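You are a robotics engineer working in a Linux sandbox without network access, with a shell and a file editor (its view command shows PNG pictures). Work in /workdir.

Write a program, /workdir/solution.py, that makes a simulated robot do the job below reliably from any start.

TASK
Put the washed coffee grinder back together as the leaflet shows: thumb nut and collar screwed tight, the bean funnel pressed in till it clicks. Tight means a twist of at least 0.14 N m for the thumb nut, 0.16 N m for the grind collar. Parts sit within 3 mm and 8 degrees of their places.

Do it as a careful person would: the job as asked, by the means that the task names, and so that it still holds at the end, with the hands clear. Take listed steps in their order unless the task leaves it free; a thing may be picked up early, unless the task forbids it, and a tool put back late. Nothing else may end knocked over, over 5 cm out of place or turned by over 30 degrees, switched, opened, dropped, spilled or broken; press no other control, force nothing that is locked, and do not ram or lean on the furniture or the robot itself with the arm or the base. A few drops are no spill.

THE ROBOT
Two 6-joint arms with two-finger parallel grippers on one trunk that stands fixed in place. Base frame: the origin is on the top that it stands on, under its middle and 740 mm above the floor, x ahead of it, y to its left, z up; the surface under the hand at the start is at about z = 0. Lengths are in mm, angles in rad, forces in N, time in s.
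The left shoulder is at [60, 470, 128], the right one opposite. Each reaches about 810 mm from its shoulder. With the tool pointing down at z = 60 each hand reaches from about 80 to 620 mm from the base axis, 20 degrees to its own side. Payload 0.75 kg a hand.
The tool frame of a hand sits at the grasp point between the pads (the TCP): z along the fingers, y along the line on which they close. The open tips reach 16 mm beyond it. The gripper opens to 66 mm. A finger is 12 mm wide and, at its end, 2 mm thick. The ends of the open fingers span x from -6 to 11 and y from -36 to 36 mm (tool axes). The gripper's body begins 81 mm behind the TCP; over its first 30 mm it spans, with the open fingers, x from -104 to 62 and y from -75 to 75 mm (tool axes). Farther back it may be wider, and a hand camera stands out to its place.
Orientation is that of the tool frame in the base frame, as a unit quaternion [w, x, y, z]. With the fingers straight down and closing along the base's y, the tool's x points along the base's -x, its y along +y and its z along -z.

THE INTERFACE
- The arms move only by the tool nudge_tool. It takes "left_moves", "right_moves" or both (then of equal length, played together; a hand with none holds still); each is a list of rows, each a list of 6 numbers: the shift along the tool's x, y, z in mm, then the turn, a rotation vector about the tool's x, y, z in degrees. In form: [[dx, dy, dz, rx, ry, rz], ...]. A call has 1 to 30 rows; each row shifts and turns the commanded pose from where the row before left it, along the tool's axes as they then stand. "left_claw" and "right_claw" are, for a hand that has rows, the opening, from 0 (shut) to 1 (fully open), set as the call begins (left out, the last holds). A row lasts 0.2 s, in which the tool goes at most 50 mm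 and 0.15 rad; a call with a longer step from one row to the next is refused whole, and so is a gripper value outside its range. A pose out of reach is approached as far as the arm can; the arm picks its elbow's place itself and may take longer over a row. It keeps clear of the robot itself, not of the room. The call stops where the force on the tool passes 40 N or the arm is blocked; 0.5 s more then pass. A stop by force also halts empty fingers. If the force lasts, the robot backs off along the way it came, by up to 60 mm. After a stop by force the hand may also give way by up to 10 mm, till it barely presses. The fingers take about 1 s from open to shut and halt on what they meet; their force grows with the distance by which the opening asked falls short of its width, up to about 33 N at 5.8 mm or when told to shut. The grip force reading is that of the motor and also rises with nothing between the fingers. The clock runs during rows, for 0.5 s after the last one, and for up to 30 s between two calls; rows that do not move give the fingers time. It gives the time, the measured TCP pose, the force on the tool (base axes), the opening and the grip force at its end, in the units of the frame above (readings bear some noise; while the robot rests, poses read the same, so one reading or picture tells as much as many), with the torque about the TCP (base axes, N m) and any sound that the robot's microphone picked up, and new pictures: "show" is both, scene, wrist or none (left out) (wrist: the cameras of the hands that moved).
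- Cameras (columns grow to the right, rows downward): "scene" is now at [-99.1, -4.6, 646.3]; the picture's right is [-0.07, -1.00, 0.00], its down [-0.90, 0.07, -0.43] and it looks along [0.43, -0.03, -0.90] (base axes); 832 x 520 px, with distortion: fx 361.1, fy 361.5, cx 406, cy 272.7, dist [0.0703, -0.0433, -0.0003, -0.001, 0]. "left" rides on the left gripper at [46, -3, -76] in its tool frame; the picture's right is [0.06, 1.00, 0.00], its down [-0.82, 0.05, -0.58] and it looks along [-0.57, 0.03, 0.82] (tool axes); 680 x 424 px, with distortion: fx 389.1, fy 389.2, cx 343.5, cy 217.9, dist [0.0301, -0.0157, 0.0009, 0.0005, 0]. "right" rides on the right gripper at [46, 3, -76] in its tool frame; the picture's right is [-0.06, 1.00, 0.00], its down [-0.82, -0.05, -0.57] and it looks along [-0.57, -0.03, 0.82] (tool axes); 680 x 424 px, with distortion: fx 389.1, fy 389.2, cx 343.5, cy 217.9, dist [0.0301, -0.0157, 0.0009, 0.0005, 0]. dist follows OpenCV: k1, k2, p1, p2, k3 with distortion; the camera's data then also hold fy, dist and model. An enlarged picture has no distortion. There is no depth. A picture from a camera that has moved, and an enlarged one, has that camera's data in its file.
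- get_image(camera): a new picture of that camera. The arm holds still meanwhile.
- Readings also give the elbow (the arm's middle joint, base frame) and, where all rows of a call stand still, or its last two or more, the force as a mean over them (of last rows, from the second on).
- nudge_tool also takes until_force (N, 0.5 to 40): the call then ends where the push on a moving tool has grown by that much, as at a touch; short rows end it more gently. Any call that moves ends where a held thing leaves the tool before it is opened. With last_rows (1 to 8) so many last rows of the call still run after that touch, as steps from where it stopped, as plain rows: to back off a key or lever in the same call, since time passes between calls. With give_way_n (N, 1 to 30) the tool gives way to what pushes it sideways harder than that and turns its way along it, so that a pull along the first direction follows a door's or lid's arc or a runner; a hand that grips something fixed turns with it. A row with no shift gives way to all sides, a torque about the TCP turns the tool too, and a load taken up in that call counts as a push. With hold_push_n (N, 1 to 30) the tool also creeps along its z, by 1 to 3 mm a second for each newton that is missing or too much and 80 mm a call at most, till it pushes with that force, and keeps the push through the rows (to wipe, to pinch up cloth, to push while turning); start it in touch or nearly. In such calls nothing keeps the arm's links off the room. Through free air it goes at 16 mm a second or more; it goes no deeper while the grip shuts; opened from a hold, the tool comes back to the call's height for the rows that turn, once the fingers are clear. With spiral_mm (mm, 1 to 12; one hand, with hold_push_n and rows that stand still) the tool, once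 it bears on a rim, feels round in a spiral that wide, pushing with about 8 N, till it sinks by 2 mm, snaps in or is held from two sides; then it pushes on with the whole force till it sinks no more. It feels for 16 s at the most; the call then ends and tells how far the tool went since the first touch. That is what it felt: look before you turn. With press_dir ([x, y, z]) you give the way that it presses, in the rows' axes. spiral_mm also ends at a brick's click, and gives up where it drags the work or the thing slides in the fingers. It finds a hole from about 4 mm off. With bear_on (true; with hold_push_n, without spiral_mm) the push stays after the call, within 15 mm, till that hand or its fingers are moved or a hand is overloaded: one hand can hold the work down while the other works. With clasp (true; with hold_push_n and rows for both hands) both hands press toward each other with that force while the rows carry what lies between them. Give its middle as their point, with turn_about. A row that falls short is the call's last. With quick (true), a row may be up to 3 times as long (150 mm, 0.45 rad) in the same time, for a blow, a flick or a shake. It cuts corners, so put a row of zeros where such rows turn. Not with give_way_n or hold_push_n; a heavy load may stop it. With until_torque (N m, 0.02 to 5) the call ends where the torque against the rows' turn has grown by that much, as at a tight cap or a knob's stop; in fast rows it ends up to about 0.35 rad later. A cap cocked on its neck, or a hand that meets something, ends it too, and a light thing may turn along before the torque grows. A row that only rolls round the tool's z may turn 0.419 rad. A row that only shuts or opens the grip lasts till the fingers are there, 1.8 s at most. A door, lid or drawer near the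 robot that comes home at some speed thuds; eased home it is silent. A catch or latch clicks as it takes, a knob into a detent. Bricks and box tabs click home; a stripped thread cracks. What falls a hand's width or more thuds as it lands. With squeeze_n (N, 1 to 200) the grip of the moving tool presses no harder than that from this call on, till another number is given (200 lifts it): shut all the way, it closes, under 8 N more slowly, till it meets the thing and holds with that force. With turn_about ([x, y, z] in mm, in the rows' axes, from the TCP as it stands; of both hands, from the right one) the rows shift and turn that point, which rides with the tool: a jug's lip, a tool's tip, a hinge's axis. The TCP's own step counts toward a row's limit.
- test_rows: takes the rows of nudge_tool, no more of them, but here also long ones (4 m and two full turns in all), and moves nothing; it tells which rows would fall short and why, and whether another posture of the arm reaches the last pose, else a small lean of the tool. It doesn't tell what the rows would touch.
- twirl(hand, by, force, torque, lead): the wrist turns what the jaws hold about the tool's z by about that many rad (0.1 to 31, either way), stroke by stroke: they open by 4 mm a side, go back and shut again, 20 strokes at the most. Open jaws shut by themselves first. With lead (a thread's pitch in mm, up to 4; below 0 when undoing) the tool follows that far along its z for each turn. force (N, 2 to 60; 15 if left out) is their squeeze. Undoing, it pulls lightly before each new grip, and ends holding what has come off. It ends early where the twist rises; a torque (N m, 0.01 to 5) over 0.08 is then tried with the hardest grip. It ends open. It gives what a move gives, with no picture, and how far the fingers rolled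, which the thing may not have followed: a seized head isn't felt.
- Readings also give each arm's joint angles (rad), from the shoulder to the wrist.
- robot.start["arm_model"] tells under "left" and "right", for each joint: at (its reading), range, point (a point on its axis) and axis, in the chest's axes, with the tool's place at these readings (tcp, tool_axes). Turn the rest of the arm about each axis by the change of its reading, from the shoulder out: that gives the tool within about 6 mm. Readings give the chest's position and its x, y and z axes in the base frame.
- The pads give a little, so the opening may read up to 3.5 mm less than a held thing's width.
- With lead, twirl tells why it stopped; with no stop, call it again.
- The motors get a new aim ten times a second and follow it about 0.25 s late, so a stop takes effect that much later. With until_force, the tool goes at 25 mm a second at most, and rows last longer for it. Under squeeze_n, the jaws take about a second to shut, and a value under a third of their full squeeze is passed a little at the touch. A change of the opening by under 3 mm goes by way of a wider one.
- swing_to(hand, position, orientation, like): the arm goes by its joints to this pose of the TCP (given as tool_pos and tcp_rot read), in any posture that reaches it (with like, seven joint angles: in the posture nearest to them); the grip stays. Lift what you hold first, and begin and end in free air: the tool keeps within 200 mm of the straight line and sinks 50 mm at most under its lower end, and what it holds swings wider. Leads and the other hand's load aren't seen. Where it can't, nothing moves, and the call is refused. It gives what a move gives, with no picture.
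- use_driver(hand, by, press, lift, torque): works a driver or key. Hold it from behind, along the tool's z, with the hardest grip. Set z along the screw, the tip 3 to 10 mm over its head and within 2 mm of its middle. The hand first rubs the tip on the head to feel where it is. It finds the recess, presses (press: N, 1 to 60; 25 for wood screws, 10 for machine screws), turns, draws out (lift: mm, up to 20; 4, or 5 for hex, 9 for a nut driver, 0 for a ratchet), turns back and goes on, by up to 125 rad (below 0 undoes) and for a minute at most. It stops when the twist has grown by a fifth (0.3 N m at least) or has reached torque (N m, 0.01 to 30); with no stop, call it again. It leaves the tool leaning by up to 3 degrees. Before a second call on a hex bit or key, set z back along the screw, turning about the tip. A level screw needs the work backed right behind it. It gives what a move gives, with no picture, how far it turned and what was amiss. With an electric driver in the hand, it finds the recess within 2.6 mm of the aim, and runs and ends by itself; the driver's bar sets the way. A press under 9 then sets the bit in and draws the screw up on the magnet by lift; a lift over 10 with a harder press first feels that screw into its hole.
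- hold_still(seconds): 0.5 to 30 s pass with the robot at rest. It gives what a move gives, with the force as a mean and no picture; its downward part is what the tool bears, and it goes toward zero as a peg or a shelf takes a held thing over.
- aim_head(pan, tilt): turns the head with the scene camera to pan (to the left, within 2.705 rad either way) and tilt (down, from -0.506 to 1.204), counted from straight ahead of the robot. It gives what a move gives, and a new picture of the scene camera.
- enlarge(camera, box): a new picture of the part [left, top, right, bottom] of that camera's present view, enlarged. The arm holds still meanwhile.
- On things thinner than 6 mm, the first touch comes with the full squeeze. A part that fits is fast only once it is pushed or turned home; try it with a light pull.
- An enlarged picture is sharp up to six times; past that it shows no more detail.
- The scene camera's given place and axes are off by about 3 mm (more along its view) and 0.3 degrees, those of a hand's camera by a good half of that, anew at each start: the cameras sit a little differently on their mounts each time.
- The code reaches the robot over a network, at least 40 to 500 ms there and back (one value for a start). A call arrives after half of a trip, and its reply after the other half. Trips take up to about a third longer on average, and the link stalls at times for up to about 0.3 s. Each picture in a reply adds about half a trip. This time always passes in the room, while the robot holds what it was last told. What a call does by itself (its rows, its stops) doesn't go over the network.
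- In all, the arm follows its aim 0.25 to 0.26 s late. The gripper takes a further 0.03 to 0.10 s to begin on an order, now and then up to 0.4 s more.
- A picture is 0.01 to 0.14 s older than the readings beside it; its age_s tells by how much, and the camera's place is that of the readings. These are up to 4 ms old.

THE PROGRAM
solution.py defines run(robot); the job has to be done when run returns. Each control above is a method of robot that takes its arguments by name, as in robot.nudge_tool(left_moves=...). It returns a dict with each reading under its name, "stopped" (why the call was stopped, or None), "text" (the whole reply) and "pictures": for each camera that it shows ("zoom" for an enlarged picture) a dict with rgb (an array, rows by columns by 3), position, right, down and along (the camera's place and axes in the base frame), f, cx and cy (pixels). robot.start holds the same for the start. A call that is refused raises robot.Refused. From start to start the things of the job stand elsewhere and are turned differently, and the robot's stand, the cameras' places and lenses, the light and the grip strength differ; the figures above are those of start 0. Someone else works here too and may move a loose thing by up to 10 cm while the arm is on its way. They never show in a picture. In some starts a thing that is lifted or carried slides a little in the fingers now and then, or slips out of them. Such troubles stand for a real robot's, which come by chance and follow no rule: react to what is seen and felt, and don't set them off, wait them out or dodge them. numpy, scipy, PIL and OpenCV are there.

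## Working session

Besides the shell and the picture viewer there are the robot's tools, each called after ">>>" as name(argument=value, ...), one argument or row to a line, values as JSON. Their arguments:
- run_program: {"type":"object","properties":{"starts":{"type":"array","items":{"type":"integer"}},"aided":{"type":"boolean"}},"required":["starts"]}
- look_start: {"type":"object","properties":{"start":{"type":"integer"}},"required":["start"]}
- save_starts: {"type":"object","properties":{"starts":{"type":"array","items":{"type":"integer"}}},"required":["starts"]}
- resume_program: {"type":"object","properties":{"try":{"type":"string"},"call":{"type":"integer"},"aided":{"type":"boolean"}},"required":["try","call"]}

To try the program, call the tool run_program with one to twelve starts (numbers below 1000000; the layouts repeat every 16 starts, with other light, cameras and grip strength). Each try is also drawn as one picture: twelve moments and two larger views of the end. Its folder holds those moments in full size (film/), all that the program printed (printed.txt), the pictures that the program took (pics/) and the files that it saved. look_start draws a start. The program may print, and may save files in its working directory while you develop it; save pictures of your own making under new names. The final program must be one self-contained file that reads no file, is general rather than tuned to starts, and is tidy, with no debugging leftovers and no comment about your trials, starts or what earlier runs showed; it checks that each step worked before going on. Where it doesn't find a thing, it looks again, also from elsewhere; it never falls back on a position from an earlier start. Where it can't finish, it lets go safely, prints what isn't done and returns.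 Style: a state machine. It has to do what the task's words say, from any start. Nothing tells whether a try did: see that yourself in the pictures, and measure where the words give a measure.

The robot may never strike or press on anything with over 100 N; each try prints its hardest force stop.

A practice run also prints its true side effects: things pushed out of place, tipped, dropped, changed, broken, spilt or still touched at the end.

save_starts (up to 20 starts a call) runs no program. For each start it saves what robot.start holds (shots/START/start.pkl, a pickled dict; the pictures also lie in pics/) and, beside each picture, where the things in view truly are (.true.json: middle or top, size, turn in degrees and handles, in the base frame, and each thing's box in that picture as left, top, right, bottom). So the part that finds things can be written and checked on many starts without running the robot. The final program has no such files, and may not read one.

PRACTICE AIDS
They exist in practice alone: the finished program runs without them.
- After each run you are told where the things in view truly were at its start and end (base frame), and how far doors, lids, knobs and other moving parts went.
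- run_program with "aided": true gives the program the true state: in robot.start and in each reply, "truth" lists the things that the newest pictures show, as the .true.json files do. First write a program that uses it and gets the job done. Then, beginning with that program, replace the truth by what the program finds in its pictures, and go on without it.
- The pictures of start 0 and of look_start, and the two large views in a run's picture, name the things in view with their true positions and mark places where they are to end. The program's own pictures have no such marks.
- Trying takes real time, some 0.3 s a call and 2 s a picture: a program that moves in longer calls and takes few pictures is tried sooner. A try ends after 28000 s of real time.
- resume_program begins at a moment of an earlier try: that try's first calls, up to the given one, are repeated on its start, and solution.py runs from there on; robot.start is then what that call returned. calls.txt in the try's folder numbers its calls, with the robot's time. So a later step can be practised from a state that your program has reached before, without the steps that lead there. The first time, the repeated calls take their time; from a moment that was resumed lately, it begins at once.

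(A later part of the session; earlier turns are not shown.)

```bash
cd /workdir && cat src/a_geom.py src/b_shapes.py src/c_fit.py
```

```text
"""Puts the washed coffee grinder back together with two arms.

Lengths are in mm and angles in rad.  Poses are 4x4 matrices.  Parts and the
grinder are located by fitting their edges to the pictures; the hands are then
steered by what their own cameras see.
"""
import cv2
import numpy as np
from scipy.spatial.transform import Rotation

# ---------------------------------------------------------------- poses

PI = np.pi
DEG = PI / 180
inv = np.linalg.inv
norm = np.linalg.norm


def pose(rot=None, pos=(0, 0, 0)):
    out = np.eye(4)
    if rot is not None:
        out[:3, :3] = rot
    out[:3, 3] = pos
    return out


def shift(x, y, z):
    return pose(None, (x, y, z))


def rot_x(a):
    c, s = np.cos(a), np.sin(a)
    return np.array([[1, 0, 0, 0], [0, c, -s, 0], [0, s, c, 0], [0, 0, 0, 1.0]])


def rot_y(a):
    c, s = np.cos(a), np.sin(a)
    return np.array([[c, 0, s, 0], [0, 1, 0, 0], [-s, 0, c, 0], [0, 0, 0, 1.0]])


def rot_z(a):
    c, s = np.cos(a), np.sin(a)
    return np.array([[c, -s, 0, 0], [s, c, 0, 0], [0, 0, 1, 0], [0, 0, 0, 1.0]])


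def from_twist(v):
    """Pose from a shift and a rotation vector."""
    return pose(cv2.Rodrigues(np.asarray(v[3:], float))[0], v[:3])


def to_twist(t):
    return np.r_[t[:3, 3], Rotation.from_matrix(t[:3, :3]).as_rotvec()]


def skew(v):
    return np.array([[0, -v[2], v[1]], [v[2], 0, -v[0]], [-v[1], v[0], 0.0]])


def adjoint(t):
    """Carries small twists from the frame t into its parent frame."""
    rot = t[:3, :3]
    return np.block([[rot, skew(t[:3, 3]) @ rot], [np.zeros((3, 3)), rot]])


def apply(t, points):
    return np.asarray(points, float) @ t[:3, :3].T + t[:3, 3]


def unit(v):
    return v / np.maximum(norm(v, axis=-1, keepdims=True), 1e-9)


def wrap(a, period=2 * PI):
    return (a + period / 2) % period - period / 2


def yaw_of(t):
    return np.arctan2(t[1, 0] - t[0, 1], t[0, 0] + t[1, 1])


def tilt_of(t):
    return np.arccos(np.clip(t[2, 2], -1, 1))


def spread(shifts, turns, about=None):
    """Covariance of a twist from its deviations (mm, degrees) in the frame `about`."""
    cov = np.diag(np.r_[np.broadcast_to(shifts, 3), np.broadcast_to(turns, 3) * DEG] ** 2)
    return cov if about is None else adjoint(about) @ cov @ adjoint(about).T


# ---------------------------------------------------------------- shapes
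# Every shape gives points on its edges as seen from an eye, with their
# tangents, and tells which points it hides from that eye.

GRAZE = 0.8


def along(a, b, step):
    a, b = np.asarray(a, float), np.asarray(b, float)
    n = max(1, int(round(norm(b - a) / step)))
    t = (np.arange(n)[:, None] + 0.5) / n
    return np.hstack([a + t * (b - a), np.tile(unit(b - a), (n, 1))])


def stack(blocks):
    return np.vstack(list(blocks) + [np.zeros((0, 6))])


class Lines:
    """Straight edges that hide nothing."""

    def __init__(self, *paths):
        self.pairs = [pair for path in paths for pair in zip(path, path[1:])]

    def edges(self, eye, step):
        return stack(along(a, b, step) for a, b in self.pairs)

    def hides(self, points, eye):
        return np.zeros(len(points), bool)


class Lathe:
    """Surface of revolution through (radius, height[, 0 if that corner shows no edge])."""

    def __init__(self, profile, solid=True, outline=True):
        self.rings = [p[:2] for p in profile if p[0] > 0 and (len(p) < 3 or p[2])]
        self.rings = list(dict.fromkeys(self.rings))
        self.bands = [(*a[:2], *b[:2]) for a, b in zip(profile, profile[1:])]
        self.solid, self.outline = solid, outline

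    def edges(self, eye, step):
        out = []
        for r, z in self.rings:
            n = max(12, int(2 * PI * r / step))
            a = (np.arange(n) + 0.5) * 2 * PI / n
            c, s = np.cos(a), np.sin(a)
            out.append(np.c_[r * c, r * s, 0 * c + z, -s, c, 0 * c])
        reach, toward = np.hypot(eye[0], eye[1]), np.arctan2(eye[1], eye[0])
        for r0, z0, r1, z1 in self.bands if self.outline else ():
            if abs(z1 - z0) < 1.5:
                continue
            at_eye = r0 + (r1 - r0) * (eye[2] - z0) / (z1 - z0)
            if abs(at_eye) < reach:
                for side in (-1, 1):
                    a = toward + side * np.arccos(at_eye / reach)
                    c, s = np.cos(a), np.sin(a)
                    out.append(along((r0 * c, r0 * s, z0), (r1 * c, r1 * s, z1), step))
        return stack(out)

    def hides(self, points, eye):
        hit = np.zeros(len(points), bool)
        if not self.solid:
            return hit
        (x, y, z), (dx, dy, dz) = points.T, unit(eye - points).T
        far = norm(eye - points, axis=1)
        with np.errstate(all="ignore"):
            for r0, z0, r1, z1 in self.bands:
                if z0 == z1:
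                    t = (z0 - z) / dz
                    r = np.hypot(x + t * dx, y + t * dy)
                    hit |= (t > GRAZE) & (t < far) & ((r - r0) * (r - r1) < 0)
                    continue
                k = (r1 - r0) / (z1 - z0)
                r = r0 + k * (z - z0)
                a = dx * dx + dy * dy - (k * dz) ** 2
                b = x * dx + y * dy - k * dz * r
                root = np.sqrt(b * b - a * (x * x + y * y - r * r))
                for t in ((root - b) / a, (-root - b) / a):
                    hit |= (t > GRAZE) & (t < far) & ((z + t * dz - z0) * (z + t * dz - z1) < 0)
        return hit


class Block:
    """Convex solid between two matching polygons, with rounded edges if `radius` is set."""

    def __init__(self, low, high, radius=0.0, drawn=True):
        low, high = np.asarray(low, float), np.asarray(high, float)
        n, middle = len(low), (low.mean(0) + high.mean(0)) / 2
        faces = [low, high] + [np.array([low[i], low[(i + 1) % n], high[(i + 1) % n], high[i]])
                               for i in range(n)]
        normals = []
        for face in faces:
            normal = unit(np.cross(face, np.roll(face, -1, 0)).sum(0))
            normals.append(normal * np.sign(normal @ (face.mean(0) - middle)))
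        self.normals = np.array(normals)
        self.offsets = np.array([v @ face.mean(0) for v, face in zip(normals, faces)])
        self.radius, self.sides = radius, []
        for i in range(n if drawn else 0):
            j = (i + 1) % n
            self.sides += [(low[i], low[j], 0, i + 2), (high[i], high[j], 1, i + 2),
                           (low[j], high[j], i + 2, j + 2)]

    def edges(self, eye, step):
        out = []
        facing = self.normals @ eye > self.offsets
        for a, b, i, j in self.sides:
            if not self.radius:
                if facing[i] or facing[j]:
                    out.append(along(a, b, step))
            elif facing[i] != facing[j]:
                mean = unit(self.normals[i] + self.normals[j])
                inward = mean * self.radius / (mean @ self.normals[i])
                axis = unit(b - a)
                ray = eye - a + inward
                ray = ray - axis * (ray @ axis)
                side = unit(np.cross(axis, ray))
                sine = min(1.0, self.radius / norm(ray))
                normal = side * np.sign(side @ mean) * np.sqrt(1 - sine ** 2) + unit(ray) * sine
                move = normal * self.radius - inward
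                trim = axis * min(self.radius, norm(b - a) / 3)
                out.append(along(a + move + trim, b + move - trim, step))
        return stack(out)

    def hides(self, points, eye):
        rays = eye - points
        slope = rays @ self.normals.T
        depth = self.offsets - 0.42 * self.radius - 0.1 - points @ self.normals.T
        t = depth / np.where(np.abs(slope) < 1e-9, 1e-9, slope)
        enter = np.where(slope < 0, t, 0).max(1).clip(0)
        leave = np.where(slope >= 0, t, 1).min(1).clip(None, 1)
        return leave > enter

    def distance(self, points):
        return (points @ self.normals.T - self.offsets).max(-1)


def box(xs, ys, zs, radius=0.0, drawn=True):
    corners = [(xs[0], ys[0]), (xs[1], ys[0]), (xs[1], ys[1]), (xs[0], ys[1])]
    return Block(*[[(x, y, z) for x, y in corners] for z in zs], radius, drawn)


def post(radius, low, high, top_radius=None):
    """A twelve-sided stand-in for a cylinder or cone."""
    a = np.arange(12) * PI / 6
    return Block(*[np.c_[1.02 * r * np.cos(a), 1.02 * r * np.sin(a), 0 * a + z]
                   for r, z in ((radius, low), (top_radius or radius, high))], drawn=False)


def square(half, z):
    return [(half, half, z), (-half, half, z), (-half, -half, z), (half, -half, z), (half, half, z)]


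class Group:
    """Shapes together, each alone or as (shape, pose)."""

    def __init__(self, *members):
        pairs = [m if isinstance(m, tuple) else (m, np.eye(4)) for m in members]
        self.members = [(shape, t, inv(t)) for shape, t in pairs]

    def edges(self, eye, step):
        out = []
        for shape, t, back in self.members:
            e = shape.edges(apply(back, eye), step)
            out.append(np.hstack([apply(t, e[:, :3]), e[:, 3:] @ t[:3, :3].T]))
        return stack(out)

    def hides(self, points, eye):
        hit = np.zeros(len(points), bool)
        for shape, _, back in self.members:
            hit |= shape.hides(apply(back, points), apply(back, eye))
        return hit

    def distance(self, points):
        return np.min([shape.distance(apply(back, points)) for shape, _, back in self.members], 0)


class Cover:
    """A shape that only hides things."""

    def __init__(self, shape):
        self.hides = shape.hides

    def edges(self, eye, step):
        return stack([])


# ---------------------------------------------------------------- fitting shapes to pictures

class View:
    """A picture, with the camera's pose in whatever frame the fit is made in."""

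    def __init__(self, picture):
        self.rgb = np.asarray(picture["rgb"])
        self.height, self.width = self.rgb.shape[:2]
        self.tone = np.sqrt(self.rgb.astype(np.float32) + 4) * 16
        self.focal = np.array([picture["f"], picture.get("fy", picture["f"])], float)
        self.centre = np.array([picture["cx"], picture["cy"]], float)
        self.dist = np.asarray(picture.get("dist", np.zeros(5)), float)
        u, _, vt = np.linalg.svd(np.c_[picture["right"], picture["down"], picture["along"]])
        self.pose = pose(u @ vt, picture["position"])
        self.blockers = []
        self._slopes = {}

    def pixels(self, local):
        """Pixels of points in the camera's frame; those out of its field land far outside."""
        flat = local[..., :2] / np.maximum(local[..., 2:], 1e-3)
        x, y = flat[..., 0], flat[..., 1]
        r2 = np.minimum(x * x + y * y, 2.2)
        k1, k2, p1, p2, k3 = self.dist
        scale = 1 + r2 * (k1 + r2 * (k2 + r2 * k3))
        bent = np.stack([x * scale + 2 * p1 * x * y + p2 * (r2 + 2 * x * x),
                         y * scale + 2 * p2 * x * y + p1 * (r2 + 2 * y * y)], -1)
        return bent * self.focal + self.centre

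    def project(self, points):
        return self.pixels(apply(inv(self.pose), points))

    def rays(self, pixels):
        flat = cv2.undistortPoints(((pixels - self.centre) / self.focal).reshape(-1, 1, 2),
                                   np.eye(3), self.dist).reshape(-1, 2)
        return np.c_[flat, np.ones(len(flat))] @ self.pose[:3, :3].T

    def on_level(self, pixels, z):
        rays = self.rays(np.asarray(pixels, float))
        return self.pose[:3, 3] + rays * ((z - self.pose[2, 3]) / rays[:, 2])[:, None]

    def inside(self, pixels, margin=3):
        return ((pixels >= margin) & (pixels < (self.width - margin, self.height - margin))).all(-1)

    def sees(self, points):
        free = self.inside(self.project(points))
        for shape in self.blockers:
            free[free] = ~shape.hides(points[free], self.pose[:3, 3])
        return free

    def slopes(self, blur):
        """Edge strength (0 to 1) across each of eight directions, for edges up to `blur` off."""
        if blur not in self._slopes:
            fine = cv2.GaussianBlur(self.tone, (0, 0), 1.1)
            sharp = fine - 0.8 * cv2.GaussianBlur(self.tone, (0, 0), 4)
            gx, gy = (cv2.Sobel(sharp, cv2.CV_32F, *d, scale=1 / 8) for d in ((1, 0), (0, 1)))
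            xx, xy, yy = (cv2.GaussianBlur((a * b).mean(2), (0, 0), 0.7)
                          for a, b in ((gx, gx), (gx, gy), (gy, gy)))
            floor = max(0.5, 6 * float(np.median(xx + yy)))
            maps = []
            for a in np.arange(8) * PI / 8:
                c, s = np.cos(a), np.sin(a)
                across = c * c * xx + 2 * c * s * xy + s * s * yy
                strength = np.maximum(3 * across - 2 * (xx + yy), 0) / (xx + yy + floor)
                strength = strength.astype(np.float32)
                if blur > 1:
                    strength = cv2.dilate(strength, cv2.getStructuringElement(
                        cv2.MORPH_ELLIPSE, (2 * (blur // 2) + 1,) * 2))
                maps.append(cv2.GaussianBlur(strength, (0, 0), 0.4 * blur + 0.2))
            self._slopes[blur] = np.array(maps)
        return self._slopes[blur]


def visible_edges(view, shape, at, gap=7.0, most=700):
    """Edge points of a shape at a pose that a view can see, about `gap` pixels apart."""
    local = inv(view.pose) @ at
    eye = inv(local)[:3, 3]
    rough = apply(local, shape.edges(eye, 12.0)[:, :3])
    rough = rough[view.inside(view.pixels(rough), -60)]
    if not len(rough):
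        return stack([])
    edges = shape.edges(eye, max(0.6, gap * np.percentile(rough[:, 2], 30) / view.focal[0]))
    edges = edges[view.sees(apply(at, edges[:, :3]))]
    edges = edges[~shape.hides(edges[:, :3], eye)]
    edges = edges[np.abs((unit(eye - edges[:, :3]) * edges[:, 3:]).sum(1)) < 0.97]
    return edges[np.linspace(0, len(edges) - 1, min(most, len(edges))).astype(int)]


def drawn(view, edges, at):
    """Pixels and picture normals of edge points."""
    local = inv(view.pose) @ at
    pixels = view.pixels(apply(local, edges[:, :3]))
    tangent = unit(view.pixels(apply(local, edges[:, :3] + 0.1 * edges[:, 3:])) - pixels)
    return pixels, np.c_[-tangent[:, 1], tangent[:, 0]]


def direction_bins(normals):
    return np.round(np.arctan2(normals[..., 1], normals[..., 0]) * 8 / PI).astype(int) % 8


def nearest_edges(view, pixels, normals, reach):
    """Offset along each normal to the most likely picture edge, and that edge's weight."""
    pace = max(0.5, reach / 12)
    steps = np.arange(-np.ceil(reach / pace) - 8, np.ceil(reach / pace) + 9) * pace
    tangents = np.c_[normals[:, 1], -normals[:, 0]]
    profile = 0
    for side in (-2.4, -1.2, 0, 1.2, 2.4):
        grid = ((pixels + side * tangents)[:, None] + steps[:, None] * normals[:, None])
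        profile = profile + cv2.remap(view.tone, grid.astype(np.float32), None, cv2.INTER_LINEAR,
                                      borderMode=cv2.BORDER_REPLICATE) / 5
    smooth = cv2.GaussianBlur(profile, (9, 1), max(0.7, 0.6 / pace))
    slope = norm(smooth[:, 2:] - smooth[:, :-2], axis=2) / (2 * min(pace, 1.0))
    left, middle, right = slope[:, 6:-8], slope[:, 7:-7], slope[:, 8:-6]
    rise = np.maximum(middle - np.minimum(slope[:, 1:-13], slope[:, 13:-1]), 0)
    strength = np.where((middle >= left) & (middle > right), rise ** 2 / (rise ** 2 + 6.0), 0)
    steps = steps[8:-8]
    liking = strength * middle ** 0.25 * np.exp(-(steps / (0.8 * reach)) ** 2)
    pick = np.arange(len(pixels)), liking.argmax(1)
    bend = np.minimum(left[pick] - 2 * middle[pick] + right[pick], -1e-6)
    fraction = np.clip(0.5 * (left[pick] - right[pick]) / bend, -0.5, 0.5)
    return steps[pick[1]] + fraction * pace, strength[pick]


def pixel_jacobian(view, edges, at, normals):
    """How far each edge point moves along its normal with a twist in the shape's frame."""
    local = inv(view.pose) @ at
    p = apply(local, edges[:, :3])
    pull = np.c_[normals, -(normals * p[:, :2]).sum(1) / p[:, 2]] * (view.focal[0] / p[:, 2:])
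    pull = pull @ local[:3, :3]
    return np.hstack([pull, np.cross(edges[:, :3], pull)])


class Fit:
    """A fitted pose, its covariance, and the share of the shape's edges found there."""

    def __init__(self, at, cov, support, count, surprise):
        self.pose, self.cov, self.support = at, cov, support
        self.count, self.surprise = count, surprise


def refine(views, shape, guess, cov, start=None, reaches=(8, 5, 3, 2, 1.5)):
    """Pulls a shape onto the edges in the views, starting near `guess` with covariance `cov`."""
    at = guess if start is None else start
    prior = inv(cov)
    info, found, count, samples = prior, 0.0, 0, []
    for stage, reach in enumerate(reaches):
        if stage in (0, 2):
            samples = [(v, e) for v in views if len(e := visible_edges(v, shape, at))]
        if not samples:
            return Fit(guess, cov, 0.0, 0, 0.0)
        jac, offset, strength = [], [], []
        for view, edges in samples:
            pixels, normals = drawn(view, edges, at)
            d, s = nearest_edges(view, pixels, normals, reach)
            jac.append(pixel_jacobian(view, edges, at, normals))
            offset.append(d)
            strength.append(s)
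        jac, offset, strength = np.vstack(jac), np.concatenate(offset), np.concatenate(strength)
        away, step = to_twist(inv(guess) @ at), np.zeros(6)
        for scale in reach * np.array([1.0, 0.6, 0.4, 0.3, 0.3]):
            weight = strength / (1 + ((offset - jac @ step) / scale) ** 2) ** 2
            weight = weight / (2.0 + 0.5 * reach ** 2)
            info = prior + jac.T @ (jac * weight[:, None])
            step = np.linalg.solve(info, jac.T @ (weight * offset) - prior @ away)
        at = at @ from_twist(step)
        found = (strength * np.exp(-((offset - jac @ step) / 1.3) ** 2)).sum()
        count = len(offset)
    away = to_twist(inv(guess) @ at)
    return Fit(at, inv(info), found / count, count, float(away @ prior @ away))


def search(views, shape, guess, cov, tries=3, turns=(0,)):
    """Like refine, but first looks over all the places in the first view that `cov` allows."""
    view, starts = views[0], []
    for turn in turns:
        at = guess @ rot_z(turn)
        edges = visible_edges(view, shape, at, most=200)
        if len(edges) < 8:
            continue
        pixels, normals = drawn(view, edges, at)
        slide = np.array([pixel_jacobian(view, edges, at, np.tile(axis, (len(edges), 1))).mean(0)
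                          for axis in np.eye(2)])
        scatter = slide @ cov @ slide.T + np.eye(2)
        reach = np.minimum(3 * np.sqrt(np.diag(scatter)), 260)
        pace = int(np.clip(reach.max() / 20, 2, 6))
        grid = np.stack(np.meshgrid(*[np.arange(-(r // pace), r // pace + 1) * pace
                                      for r in reach.astype(int)]), -1)
        spots = np.round(pixels).astype(np.int32) + grid[:, :, None].astype(np.int32)
        x, y = spots[..., 0], spots[..., 1]
        score = view.slopes(pace + 1)[direction_bins(normals), y.clip(0, view.height - 1),
                                      x.clip(0, view.width - 1)]
        score = np.where(view.inside(spots, 0), score, 0.15).mean(-1)
        score = (score - 0.004 * ((grid @ inv(scatter)) * grid).sum(-1)).astype(np.float32)
        peaks = np.argwhere(score >= cv2.dilate(score, np.ones((3, 3))))
        for i, j in sorted(peaks, key=lambda p: -score[tuple(p)])[:tries]:
            twist = cov @ slide.T @ inv(scatter) @ grid[i, j]
            starts.append((score[i, j], at, at @ from_twist(twist)))
    starts.sort(key=lambda s: -s[0])
    fits = [refine(views, shape, at, cov, start) for score, at, start in starts[:tries]
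            if score > 0.7 * starts[0][0]]
    fits.append(refine(views, shape, guess, cov))
    return max(fits, key=lambda f: f.support * min(1.0, f.count / 40) - 0.002 * f.surprise)
```

```bash
cd /workdir && cat src/d_models.py src/e_belief.py src/f_arm.py
```

```text
# ---------------------------------------------------------------- the grinder and its parts
# The grinder's frame lies on the table under its middle, x toward its back.  A part's
# frame lies in the middle of its underside.

SHAFT_X, CUP_X, FRONT_X = 35.1, -63.2, -15.0
COLUMN_TOP, HOLDER_TOP, NOTCH_FLOOR, STUD_TOP = 155.0, 177.0, 168.0, 198.0


def around(shape, count):
    return [(shape, rot_z(2 * PI * k / count)) for k in range(count)]


def holder_rim(radius, z):
    """One half of the sixteen-sided rim of the burr holder, from notch to notch."""
    corner, last = radius / np.cos(PI / 16), 3 * PI / 8
    end = np.array([5.7, (radius - 5.7 * np.cos(last)) / np.sin(last), z])
    corners = [(corner * np.cos(a), corner * np.sin(a), z) for a in (np.arange(6) - 2.5) * PI / 8]
    return [end * (1, -1, 1), *corners, end]


def make_holder():
    outer = holder_rim(24.55, HOLDER_TOP)
    notches = [[p, (p[0], p[1], NOTCH_FLOOR)] for p in (outer[0], outer[-1])]
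    rim = Lines(outer, holder_rim(23.25, HOLDER_TOP), holder_rim(22.45, 175.95), *notches)
    wall = box((22.5, 24.5), (-4.7, 4.7), (NOTCH_FLOOR, 176.2), drawn=False)
    well = Lathe([(22.5, COLUMN_TOP), (22.5, NOTCH_FLOOR), (24.5, NOTCH_FLOOR), (24.5, COLUMN_TOP)])
    shaft = Lines(*[[(x, y, COLUMN_TOP), (x, y, 183)] for x, y, _ in square(3.93, 0)[:4]])
    return Group(*around(rim, 2), *[w for k, w in enumerate(around(wall, 16)) if k % 8 != 4],
                 Cover(well), shaft, box((-4, 4), (-4, 4), (COLUMN_TOP, 185), drawn=False),
                 Lathe([(2.95, 186, 0), (2.95, 196.3, 0), (1.95, STUD_TOP), (0, STUD_TOP)]))


def make_body():
    rails = [box((-23.4, FRONT_X), (-22.5, 22.5), (95.7, 99.3))]
    for side in (-1, 1):
        rails += [box((-23.4, -20.8), (13.55 * side, 22.5 * side), (99.3, 129.6)),
                  box((-20.8, FRONT_X), (19.1 * side, 22.5 * side), (99.3, 129.6))]
    outlet = [(-15.3, y, 128.7 + 9.15 * z / 8.15) for y, z, _ in square(8.15, 0)]
    label = [(47.5 + 36 * x, -60.4, 59.7 + 19.8 * z) for x, z, _ in square(1, 0)]
    cup_ring = Lathe([(31.95, 14, 0), (31.95, 25.3), (36.2, 25.3), (36.2, 14, 0)], outline=False)
    return Group(box((-115, 115), (-70, 70), (1, 14), 3),
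                 box((FRONT_X, 110.15), (-60.1, 60.1), (15, COLUMN_TOP), 8.67),
                 (cup_ring, shift(CUP_X, 0, 0)), (make_holder(), shift(SHAFT_X, 0, 0)),
                 Lines(outlet, label), *rails)


def make_wheel():
    spoke = Lines(*[[(10, y, 9), (18.5, y, 9)] for y in (-0.9, 0.9)])
    return Group(Lathe([(21.05, 0), (21.05, 9), (19.4, 9), (19.4, 0, 0)]),
                 Lathe([(9, 0, 0), (9, 9), (0, 9)], outline=False), Lines(square(4.27, 9)),
                 *around(spoke, 8))


def make_chute():
    def slab(outline):
        return Block(*[[(x, y, z) for y, z in outline] for x in (-11.9, 11.9)], 1.7)

    return Group(box((-18, 18), (23.5, 27), (0, 44)),
                 slab([(23.5, 15.8), (23.5, 40.4), (-13, 35), (-27, 25.9), (-27, 13), (-7.4, 13)]),
                 slab([(-27, 0), (-7.4, 0), (-7.4, 15), (-27, 15)]))


def make_fingers(gap):
    """The edges of the fingers that the hand's camera sees."""
    paths = []
    for side in (-1, 1):
        low, high, outer, low_root, high_root, outer_root = [
            (x, side * (gap / 2 + y), z) for x, y, z in (
                (-1.3, -0.1, 15.5), (8.6, -0.1, 15.5), (8.6, 1.5, 15.5),
                (-15.3, 3.6, -25), (16.2, 4.3, -25), (16.7, 19.2, -25))]
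        paths += [[low_root, low, high, outer, outer_root], [high, high_root]]
    return Lines(*paths)


def finger_cover(gap):
    """What the fingers hide, with a rim to spare."""
    def finger(side):
        y = gap / 2
        return Block([(x, side * (y + d), 16.5) for x, d in ((-2, -0.8), (9.6, -0.8), (9.6, 2), (-2, 2))],
                     [(x, side * (y + d), -62) for x, d in ((-30, 6), (25, 6), (25, 38), (-30, 38))],
                     drawn=False)

    return Group(finger(-1), finger(1))


class Thing:
    """Something on the table: the shape that cameras see, and a hull to keep clear of."""

    def __init__(self, name, shape, hull, radius, height):
        self.name, self.shape, self.hull = name, shape, hull
        self.radius, self.height = radius, height


BODY = Thing("grinder body", make_body(), Group(
    box((-115, 115), (-70, 70), (0, 14)), box((FRONT_X, 110), (-60, 60), (0, COLUMN_TOP)),
    box((-23.4, FRONT_X), (-22.5, 22.5), (95, 130)), (post(36.2, 0, 25.3), shift(CUP_X, 0, 0)),
    (Group(post(24.6, 0, HOLDER_TOP), post(4, 0, STUD_TOP)), shift(SHAFT_X, 0, 0))), 135, STUD_TOP)
SHEET = [(-96, -210, 0), (-96, 210, 0), (43, 210, 266), (43, -210, 266)]
LEAFLET = Thing("leaflet", Block(SHEET, np.add(SHEET, (1, 0, -0.5))), Block(
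    *[[(-96, y, 0), (43, y, 266), (96, y, 0)] for y in (-210, 210)]), 232, 266)


class Part(Thing):
    """A part's looks and place, and how it is held and put there.

    entry, release: heights of its underside where it meets its guide and where it is let go.
    holds: its width between the fingers, the fingertips' height on it, how far off its axis
    they take it, and then the turns that the hand is limited to, if any.  period: the turn
    after which a keyed part fits again.  torque: the twist that makes a screwed part tight.
    """

    def __init__(self, name, shape, radius, height, seat, entry, release, holds,
                 approach=None, period=None, torque=None, spare=9.0, squeeze=200, hull=None):
        super().__init__(name, shape, hull or post(radius, 0, height), radius, height)
        self.seat = shift(SHAFT_X, 0, seat) if np.isscalar(seat) else seat
        self.entry, self.release, self.approach = entry, release, approach or entry + 20
        self.holds, self.period, self.spare = holds, period, spare
        self.torque, self.squeeze = torque, squeeze

    def seat_at(self, height, turn=0.0):
        return shift(0, 0, height - self.seat[2, 3]) @ self.seat @ rot_z(turn)


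FULL_GAP = 66.0
CUP = Part("dosing cup", Lathe([(29, 0), (29, 62), (27.9, 62), (27.9, 3), (0, 3)]), 29, 62,
           shift(CUP_X, 0, 14), entry=25.3, release=14, approach=40, holds=[(58, 40, 0)])
CHUTE = Part("grounds chute", make_chute(), 32, 44, shift(-43, 0, 99.3) @ rot_z(-PI / 2),
             entry=129.6, release=99.3, approach=165, holds=[(23.8, 18, 0, PI / 2, -PI / 2), (54, 8, 0, 0, PI)], period=2 * PI,
             hull=Group(box((-18, 18), (23.5, 27), (0, 44)), box((-12, 12), (-27, 24), (0, 40))))
WHEEL = Part("sweeper wheel", make_wheel(), 21, 9, 155, entry=STUD_TOP, release=177, holds=[(42.1, 2, 0)], period=PI / 2)
CONE = Part("cone burr", Group(Lathe([(14.4, 0), (14.1, 8.9, 0), (10, 22), (0, 22)]),
                               Lines(square(4.33, 22))),
            14.4, 22, 164, entry=STUD_TOP, release=173, holds=[(28.6, 3.5, 0)], period=PI / 2)
NUT = Part("thumb nut", Lathe([(12.2, 0), (12.8, 12, 0), (12.2, 14), (3.15, 14), (3.15, 0, 0)]),
           12.8, 14, 186, entry=STUD_TOP, release=192, holds=[(25, 2.5, 0)], torque=0.14)
RING = Part("ring burr", Group(Lathe([(21.9, 0), (21.9, 23), (16.5, 23), (16.4, 0)]),
                               *around(box((21, 24.85), (-4.45, 4.45), (0.5, 7.9)), 2)),
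            24.9, 23, shift(SHAFT_X, 0, NOTCH_FLOOR) @ rot_z(PI / 2), entry=HOLDER_TOP, release=169, approach=215,
            holds=[(43.8, 11, 0)], period=PI)
COLLAR = Part("grind collar", Lathe([(29.4, 0), (29.4, 54), (26.7, 54), (26.7, 34.6, 0), (17.9, 34.6),
                                     (17.9, 24.5), (25, 24.5, 0), (25, 0, 0)]),
              29.4, 54, 167, entry=HOLDER_TOP, release=172, approach=215, holds=[(58.8, 24, 0)], torque=0.16)
SEAL = Part("silicone seal", Lathe([(25.1, 0), (25.1, 9), (17.9, 9), (17.9, 0), (25.1, 0)]), 25.1, 9,
            201.6, entry=221, release=219, holds=[(7.2, 3.5, 21.5), (7.2, 3.5, -21.5)], squeeze=8, spare=7)
FUNNEL = Part("bean funnel",
              Group(Lathe([(25, 0), (25, 16, 0), (34, 16), (34, 28), (55.2, 52), (55.2, 80)], False),
                    Lathe([(52.6, 80), (52.6, 52, 0), (31, 28, 0), (31, 20), (21, 20), (21, 0)],
                          False, False)),
              55.2, 80, 205, entry=221, release=208, holds=[(2.6, 60, 53.9), (2.6, 60, -53.9)],
              hull=Group(post(25, 0, 16), post(34, 16, 28), post(34, 28, 52, 55.2), post(55.2, 52, 80)))
GUARD = Part("finger guard", Group(Lathe([(29.8, 0), (29.8, 5), (25.4, 5), (25.4, 0)]),
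                                   Lathe([(16, 0), (16, 5), (7, 5, 0), (7, 53.5), (0, 55)])),
             29.8, 55, 225, entry=236, release=225, approach=298, holds=[(14, 36, 0)],
             hull=Group(post(29.8, 0, 5), post(7, 0, 55)))
LID = Part("funnel lid", Lathe([(52, 0), (52, 7.9, 0), (56.7, 7.9), (56.7, 11.6), (10.5, 11.6, 0),
                                (10.5, 30.5), (0, 31)]),
           56.7, 31, 277, entry=285, release=277, holds=[(21, 15, 0)],
           hull=Group(post(56.7, 0, 11.6), post(10.5, 0, 31)))
PARTS = [CUP, CHUTE, WHEEL, CONE, NUT, RING, COLLAR, SEAL, FUNNEL, GUARD, LID]


# ---------------------------------------------------------------- what is known, and how well

def nudged(value, step):
    return value @ from_twist(step) if value.ndim == 2 else value + step


class Belief:
    """Named estimates (poses, or offsets of six joints) with one common covariance."""

    def __init__(self):
        self.values, self.slots, self.cov = {}, {}, np.zeros((0, 0))
        self.used = set()

    def __getitem__(self, name):
        self.used.add(name)
        return self.values[name]

    def put(self, name, value, cov):
        if name not in self.slots:
            self.slots[name] = slice(len(self.cov), len(self.cov) + 6)
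            self.cov = np.pad(self.cov, (0, 6))
        slot = self.slots[name]
        self.cov[slot] = self.cov[:, slot] = 0
        self.values[name], self.cov[slot, slot] = value, cov

    def loosen(self, name, cov):
        self.cov[self.slots[name], self.slots[name]] += cov

    def slope(self, measure):
        """The pose that `measure` gives, and how it changes with every estimate."""
        self.used = set()
        at = measure()
        back, slope = inv(at), np.zeros((6, len(self.cov)))
        for name in list(self.used):
            kept = self.values[name]
            for k, step in enumerate(np.eye(6) * 1e-4):
                self.values[name] = nudged(kept, step)
                change = (back @ measure()) / 1e-4
                slope[:, self.slots[name].start + k] = change[[0, 1, 2, 2, 0, 1], [3, 3, 3, 1, 2, 0]]
            self.values[name] = kept
        return at, slope

    def scatter(self, measure):
        slope = self.slope(measure)[1]
        return slope @ self.cov @ slope.T

    def derive(self, name, measure, cov):
        """Replaces an estimate by a pose made from others, whose errors it shares."""
        at, slope = self.slope(measure)
        cross, slot = slope @ self.cov, self.slots[name]
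        self.cov[slot], self.cov[:, slot] = cross, cross.T
        self.values[name], self.cov[slot, slot] = at, cross @ slope.T + cov

    def learn(self, measure, found, before, after):
        """Takes in that `measure` was found at a pose, which narrowed `before` to `after`."""
        kept, step = dict(self.values), np.zeros(len(self.cov))
        noise = before - self.scatter(measure)
        for _ in range(3):
            at, slope = self.slope(measure)
            total = slope @ self.cov @ slope.T + noise
            gain = self.cov @ slope.T @ inv(total)
            step = gain @ (to_twist(inv(at) @ found) + slope @ step)
            self.values = {name: nudged(kept[name], step[slot]) for name, slot in self.slots.items()}
        left = inv(inv(total) + inv(after) - inv(before))
        self.cov -= gain @ (total - left) @ gain.T
        self.cov = (self.cov + self.cov.T) / 2


# ---------------------------------------------------------------- the arms
# Joints: waist, shoulder, elbow, forearm roll, wrist pitch, wrist roll.

UPPER_ARM, UPPER_BEND = np.hypot(59.55, 300), np.arctan2(59.55, 300)
FOREARM, HAND_LENGTH = 300.0, 199.7
LAST_LINK = pose([[0, 0, 1], [0, 1, 0], [-1, 0, 0]], (HAND_LENGTH, 0, 0))
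JOINT_LOW = np.array([-2.9, -1.6, 0.52, -1.6, 0.25, -2.95])
JOINT_HIGH = np.array([2.9, 1.12, 2.95, 1.6, 2.12, 2.95])
STICTION = np.array([1.7, 10, 4, 1.4, 1.6, 1.5]) * 1e-3
OFFSET_SPREAD = np.array([30, 20, 20, 50, 50, 50]) * 1e-3
OFFSET_DRIFT = np.array([2, 3, 3, 4, 4, 4]) * 1e-3


class Arm:
    """Kinematics of one arm, its last readings and the joint angles it is told to hold."""

    def __init__(self, side, start):
        self.side, self.sign = side, -1.0 if side == "left" else 1.0
        chest = pose(np.transpose(start["chest axes"]), start["chest position"])
        self.shoulder = apply(chest, start["arm_model"][side]["point"][1])
        self.read(start)
        self.aim, self.slid, self.sag = self.joints, self.joints, np.zeros(6)

    def links(self, q):
        """The elbow's place and the tool's pose at these joint angles."""
        turn = rot_z(self.sign * q[0])
        lean = q[1] + UPPER_BEND
        elbow = self.shoulder + apply(turn, UPPER_ARM * np.array([np.sin(lean), 0, np.cos(lean)]))
        wrist = shift(*elbow) @ turn @ rot_y(q[1] + q[2] - PI / 2) @ shift(FOREARM, 0, 0)
        return elbow, wrist @ rot_x(self.sign * q[3]) @ rot_y(q[4]) @ rot_x(self.sign * q[5]) @ LAST_LINK

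    def forward(self, q):
        return self.links(q)[1]

    def inverse(self, tool):
        """Joint angles for a tool pose; the elbow stays straight where it is out of reach."""
        wrist = tool[:3, 3] - HAND_LENGTH * tool[:3, 2] - self.shoulder
        heading = np.arctan2(wrist[1], wrist[0])
        cosine = (wrist @ wrist - UPPER_ARM ** 2 - FOREARM ** 2) / (2 * UPPER_ARM * FOREARM)
        bend = np.arccos(np.clip(cosine, -1, 1))
        rise = (np.arctan2(wrist[2], np.hypot(wrist[0], wrist[1]))
                + np.arctan2(FOREARM * np.sin(bend), UPPER_ARM + FOREARM * np.cos(bend)))
        m = (rot_z(heading) @ rot_y(bend - rise))[:3, :3].T @ tool[:3, :3] @ LAST_LINK[:3, :3].T
        return np.array([self.sign * heading, PI / 2 - rise - UPPER_BEND, bend + UPPER_BEND,
                         self.sign * np.arctan2(m[1, 0], -m[2, 0]), np.arccos(np.clip(m[0, 0], -1, 1)),
                         self.sign * np.arctan2(m[0, 1], m[0, 2])])

    def jacobian(self, q):
        """Twists of the tool, in its own frame, for each joint."""
        back = inv(self.forward(q))
        return np.transpose([to_twist(back @ self.forward(q + d)) for d in np.eye(6) * 1e-5]) / 1e-5

    def heading(self, point):
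        return np.arctan2(point[1] - self.shoulder[1], point[0] - self.shoulder[0])

    def read(self, reply):
        """Takes a reply's readings; the tool's place makes the rounded joint angles finer."""
        q = np.delete(np.array(reply[self.side + "_joint angles"], float), 2)
        tool = pose(Rotation.from_quat(np.roll(reply[self.side + "_tcp_rot"], -1)).as_matrix(),
                    reply[self.side + "_tool_pos"])
        scale = np.repeat([0.08, 7e-4], 3)
        jac = self.jacobian(q) / scale[:, None]
        miss = to_twist(inv(self.forward(q)) @ tool) / scale
        self.joints = q + np.linalg.solve(jac.T @ jac + np.eye(6) / 6e-4 ** 2, jac.T @ miss)
        self.gap = reply[self.side + "_finger_gap"]

    def lead(self, path):
        """Commands that bring the joints along a path in spite of their sag and friction."""
        aims, aim = [], self.aim
        for q in path:
            step = q + self.sag - self.slid
            push = np.where(np.abs(step) > 7e-4, np.sign(step) * STICTION, aim - self.slid)
            self.slid = q + self.sag
            aim = self.slid + push
            aims.append(aim)
        return aims

    def rows(self, aims, pace):
        """Rows of nudge_tool that take the command through these joint angles."""
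        rows = []
        for aim in aims:
            reach = np.abs(aim - self.aim) @ [600, 600, 500, 200, 200, 0]
            step = to_twist(inv(self.forward(self.aim)) @ self.forward(aim))
            count = int(max(norm(step[:3]) / pace, norm(step[3:]) / 0.12, reach / 110)) + 1
            while True:
                poses = [self.forward(q) for q in np.linspace(self.aim, aim, count + 1)]
                steps = np.array([to_twist(inv(a) @ b) for a, b in zip(poses, poses[1:])])
                if norm(steps[:, :3], axis=1).max() < 48 and norm(steps[:, 3:], axis=1).max() < 0.14:
                    break
                count += 1
            rows += np.c_[steps[:, :3], steps[:, 3:] / DEG].tolist()
            self.aim = aim
        return rows


def in_range(q, spare=0.0):
    return bool((q > JOINT_LOW + spare).all() and (q < JOINT_HIGH - spare).all())


def downward(yaw, lean=0.0):
    """Tool pointing down, leaning toward `yaw`, with its camera on the side away from `yaw`."""
    return rot_z(yaw) @ rot_y(-lean) @ np.diag([-1.0, 1, -1, 1])
```

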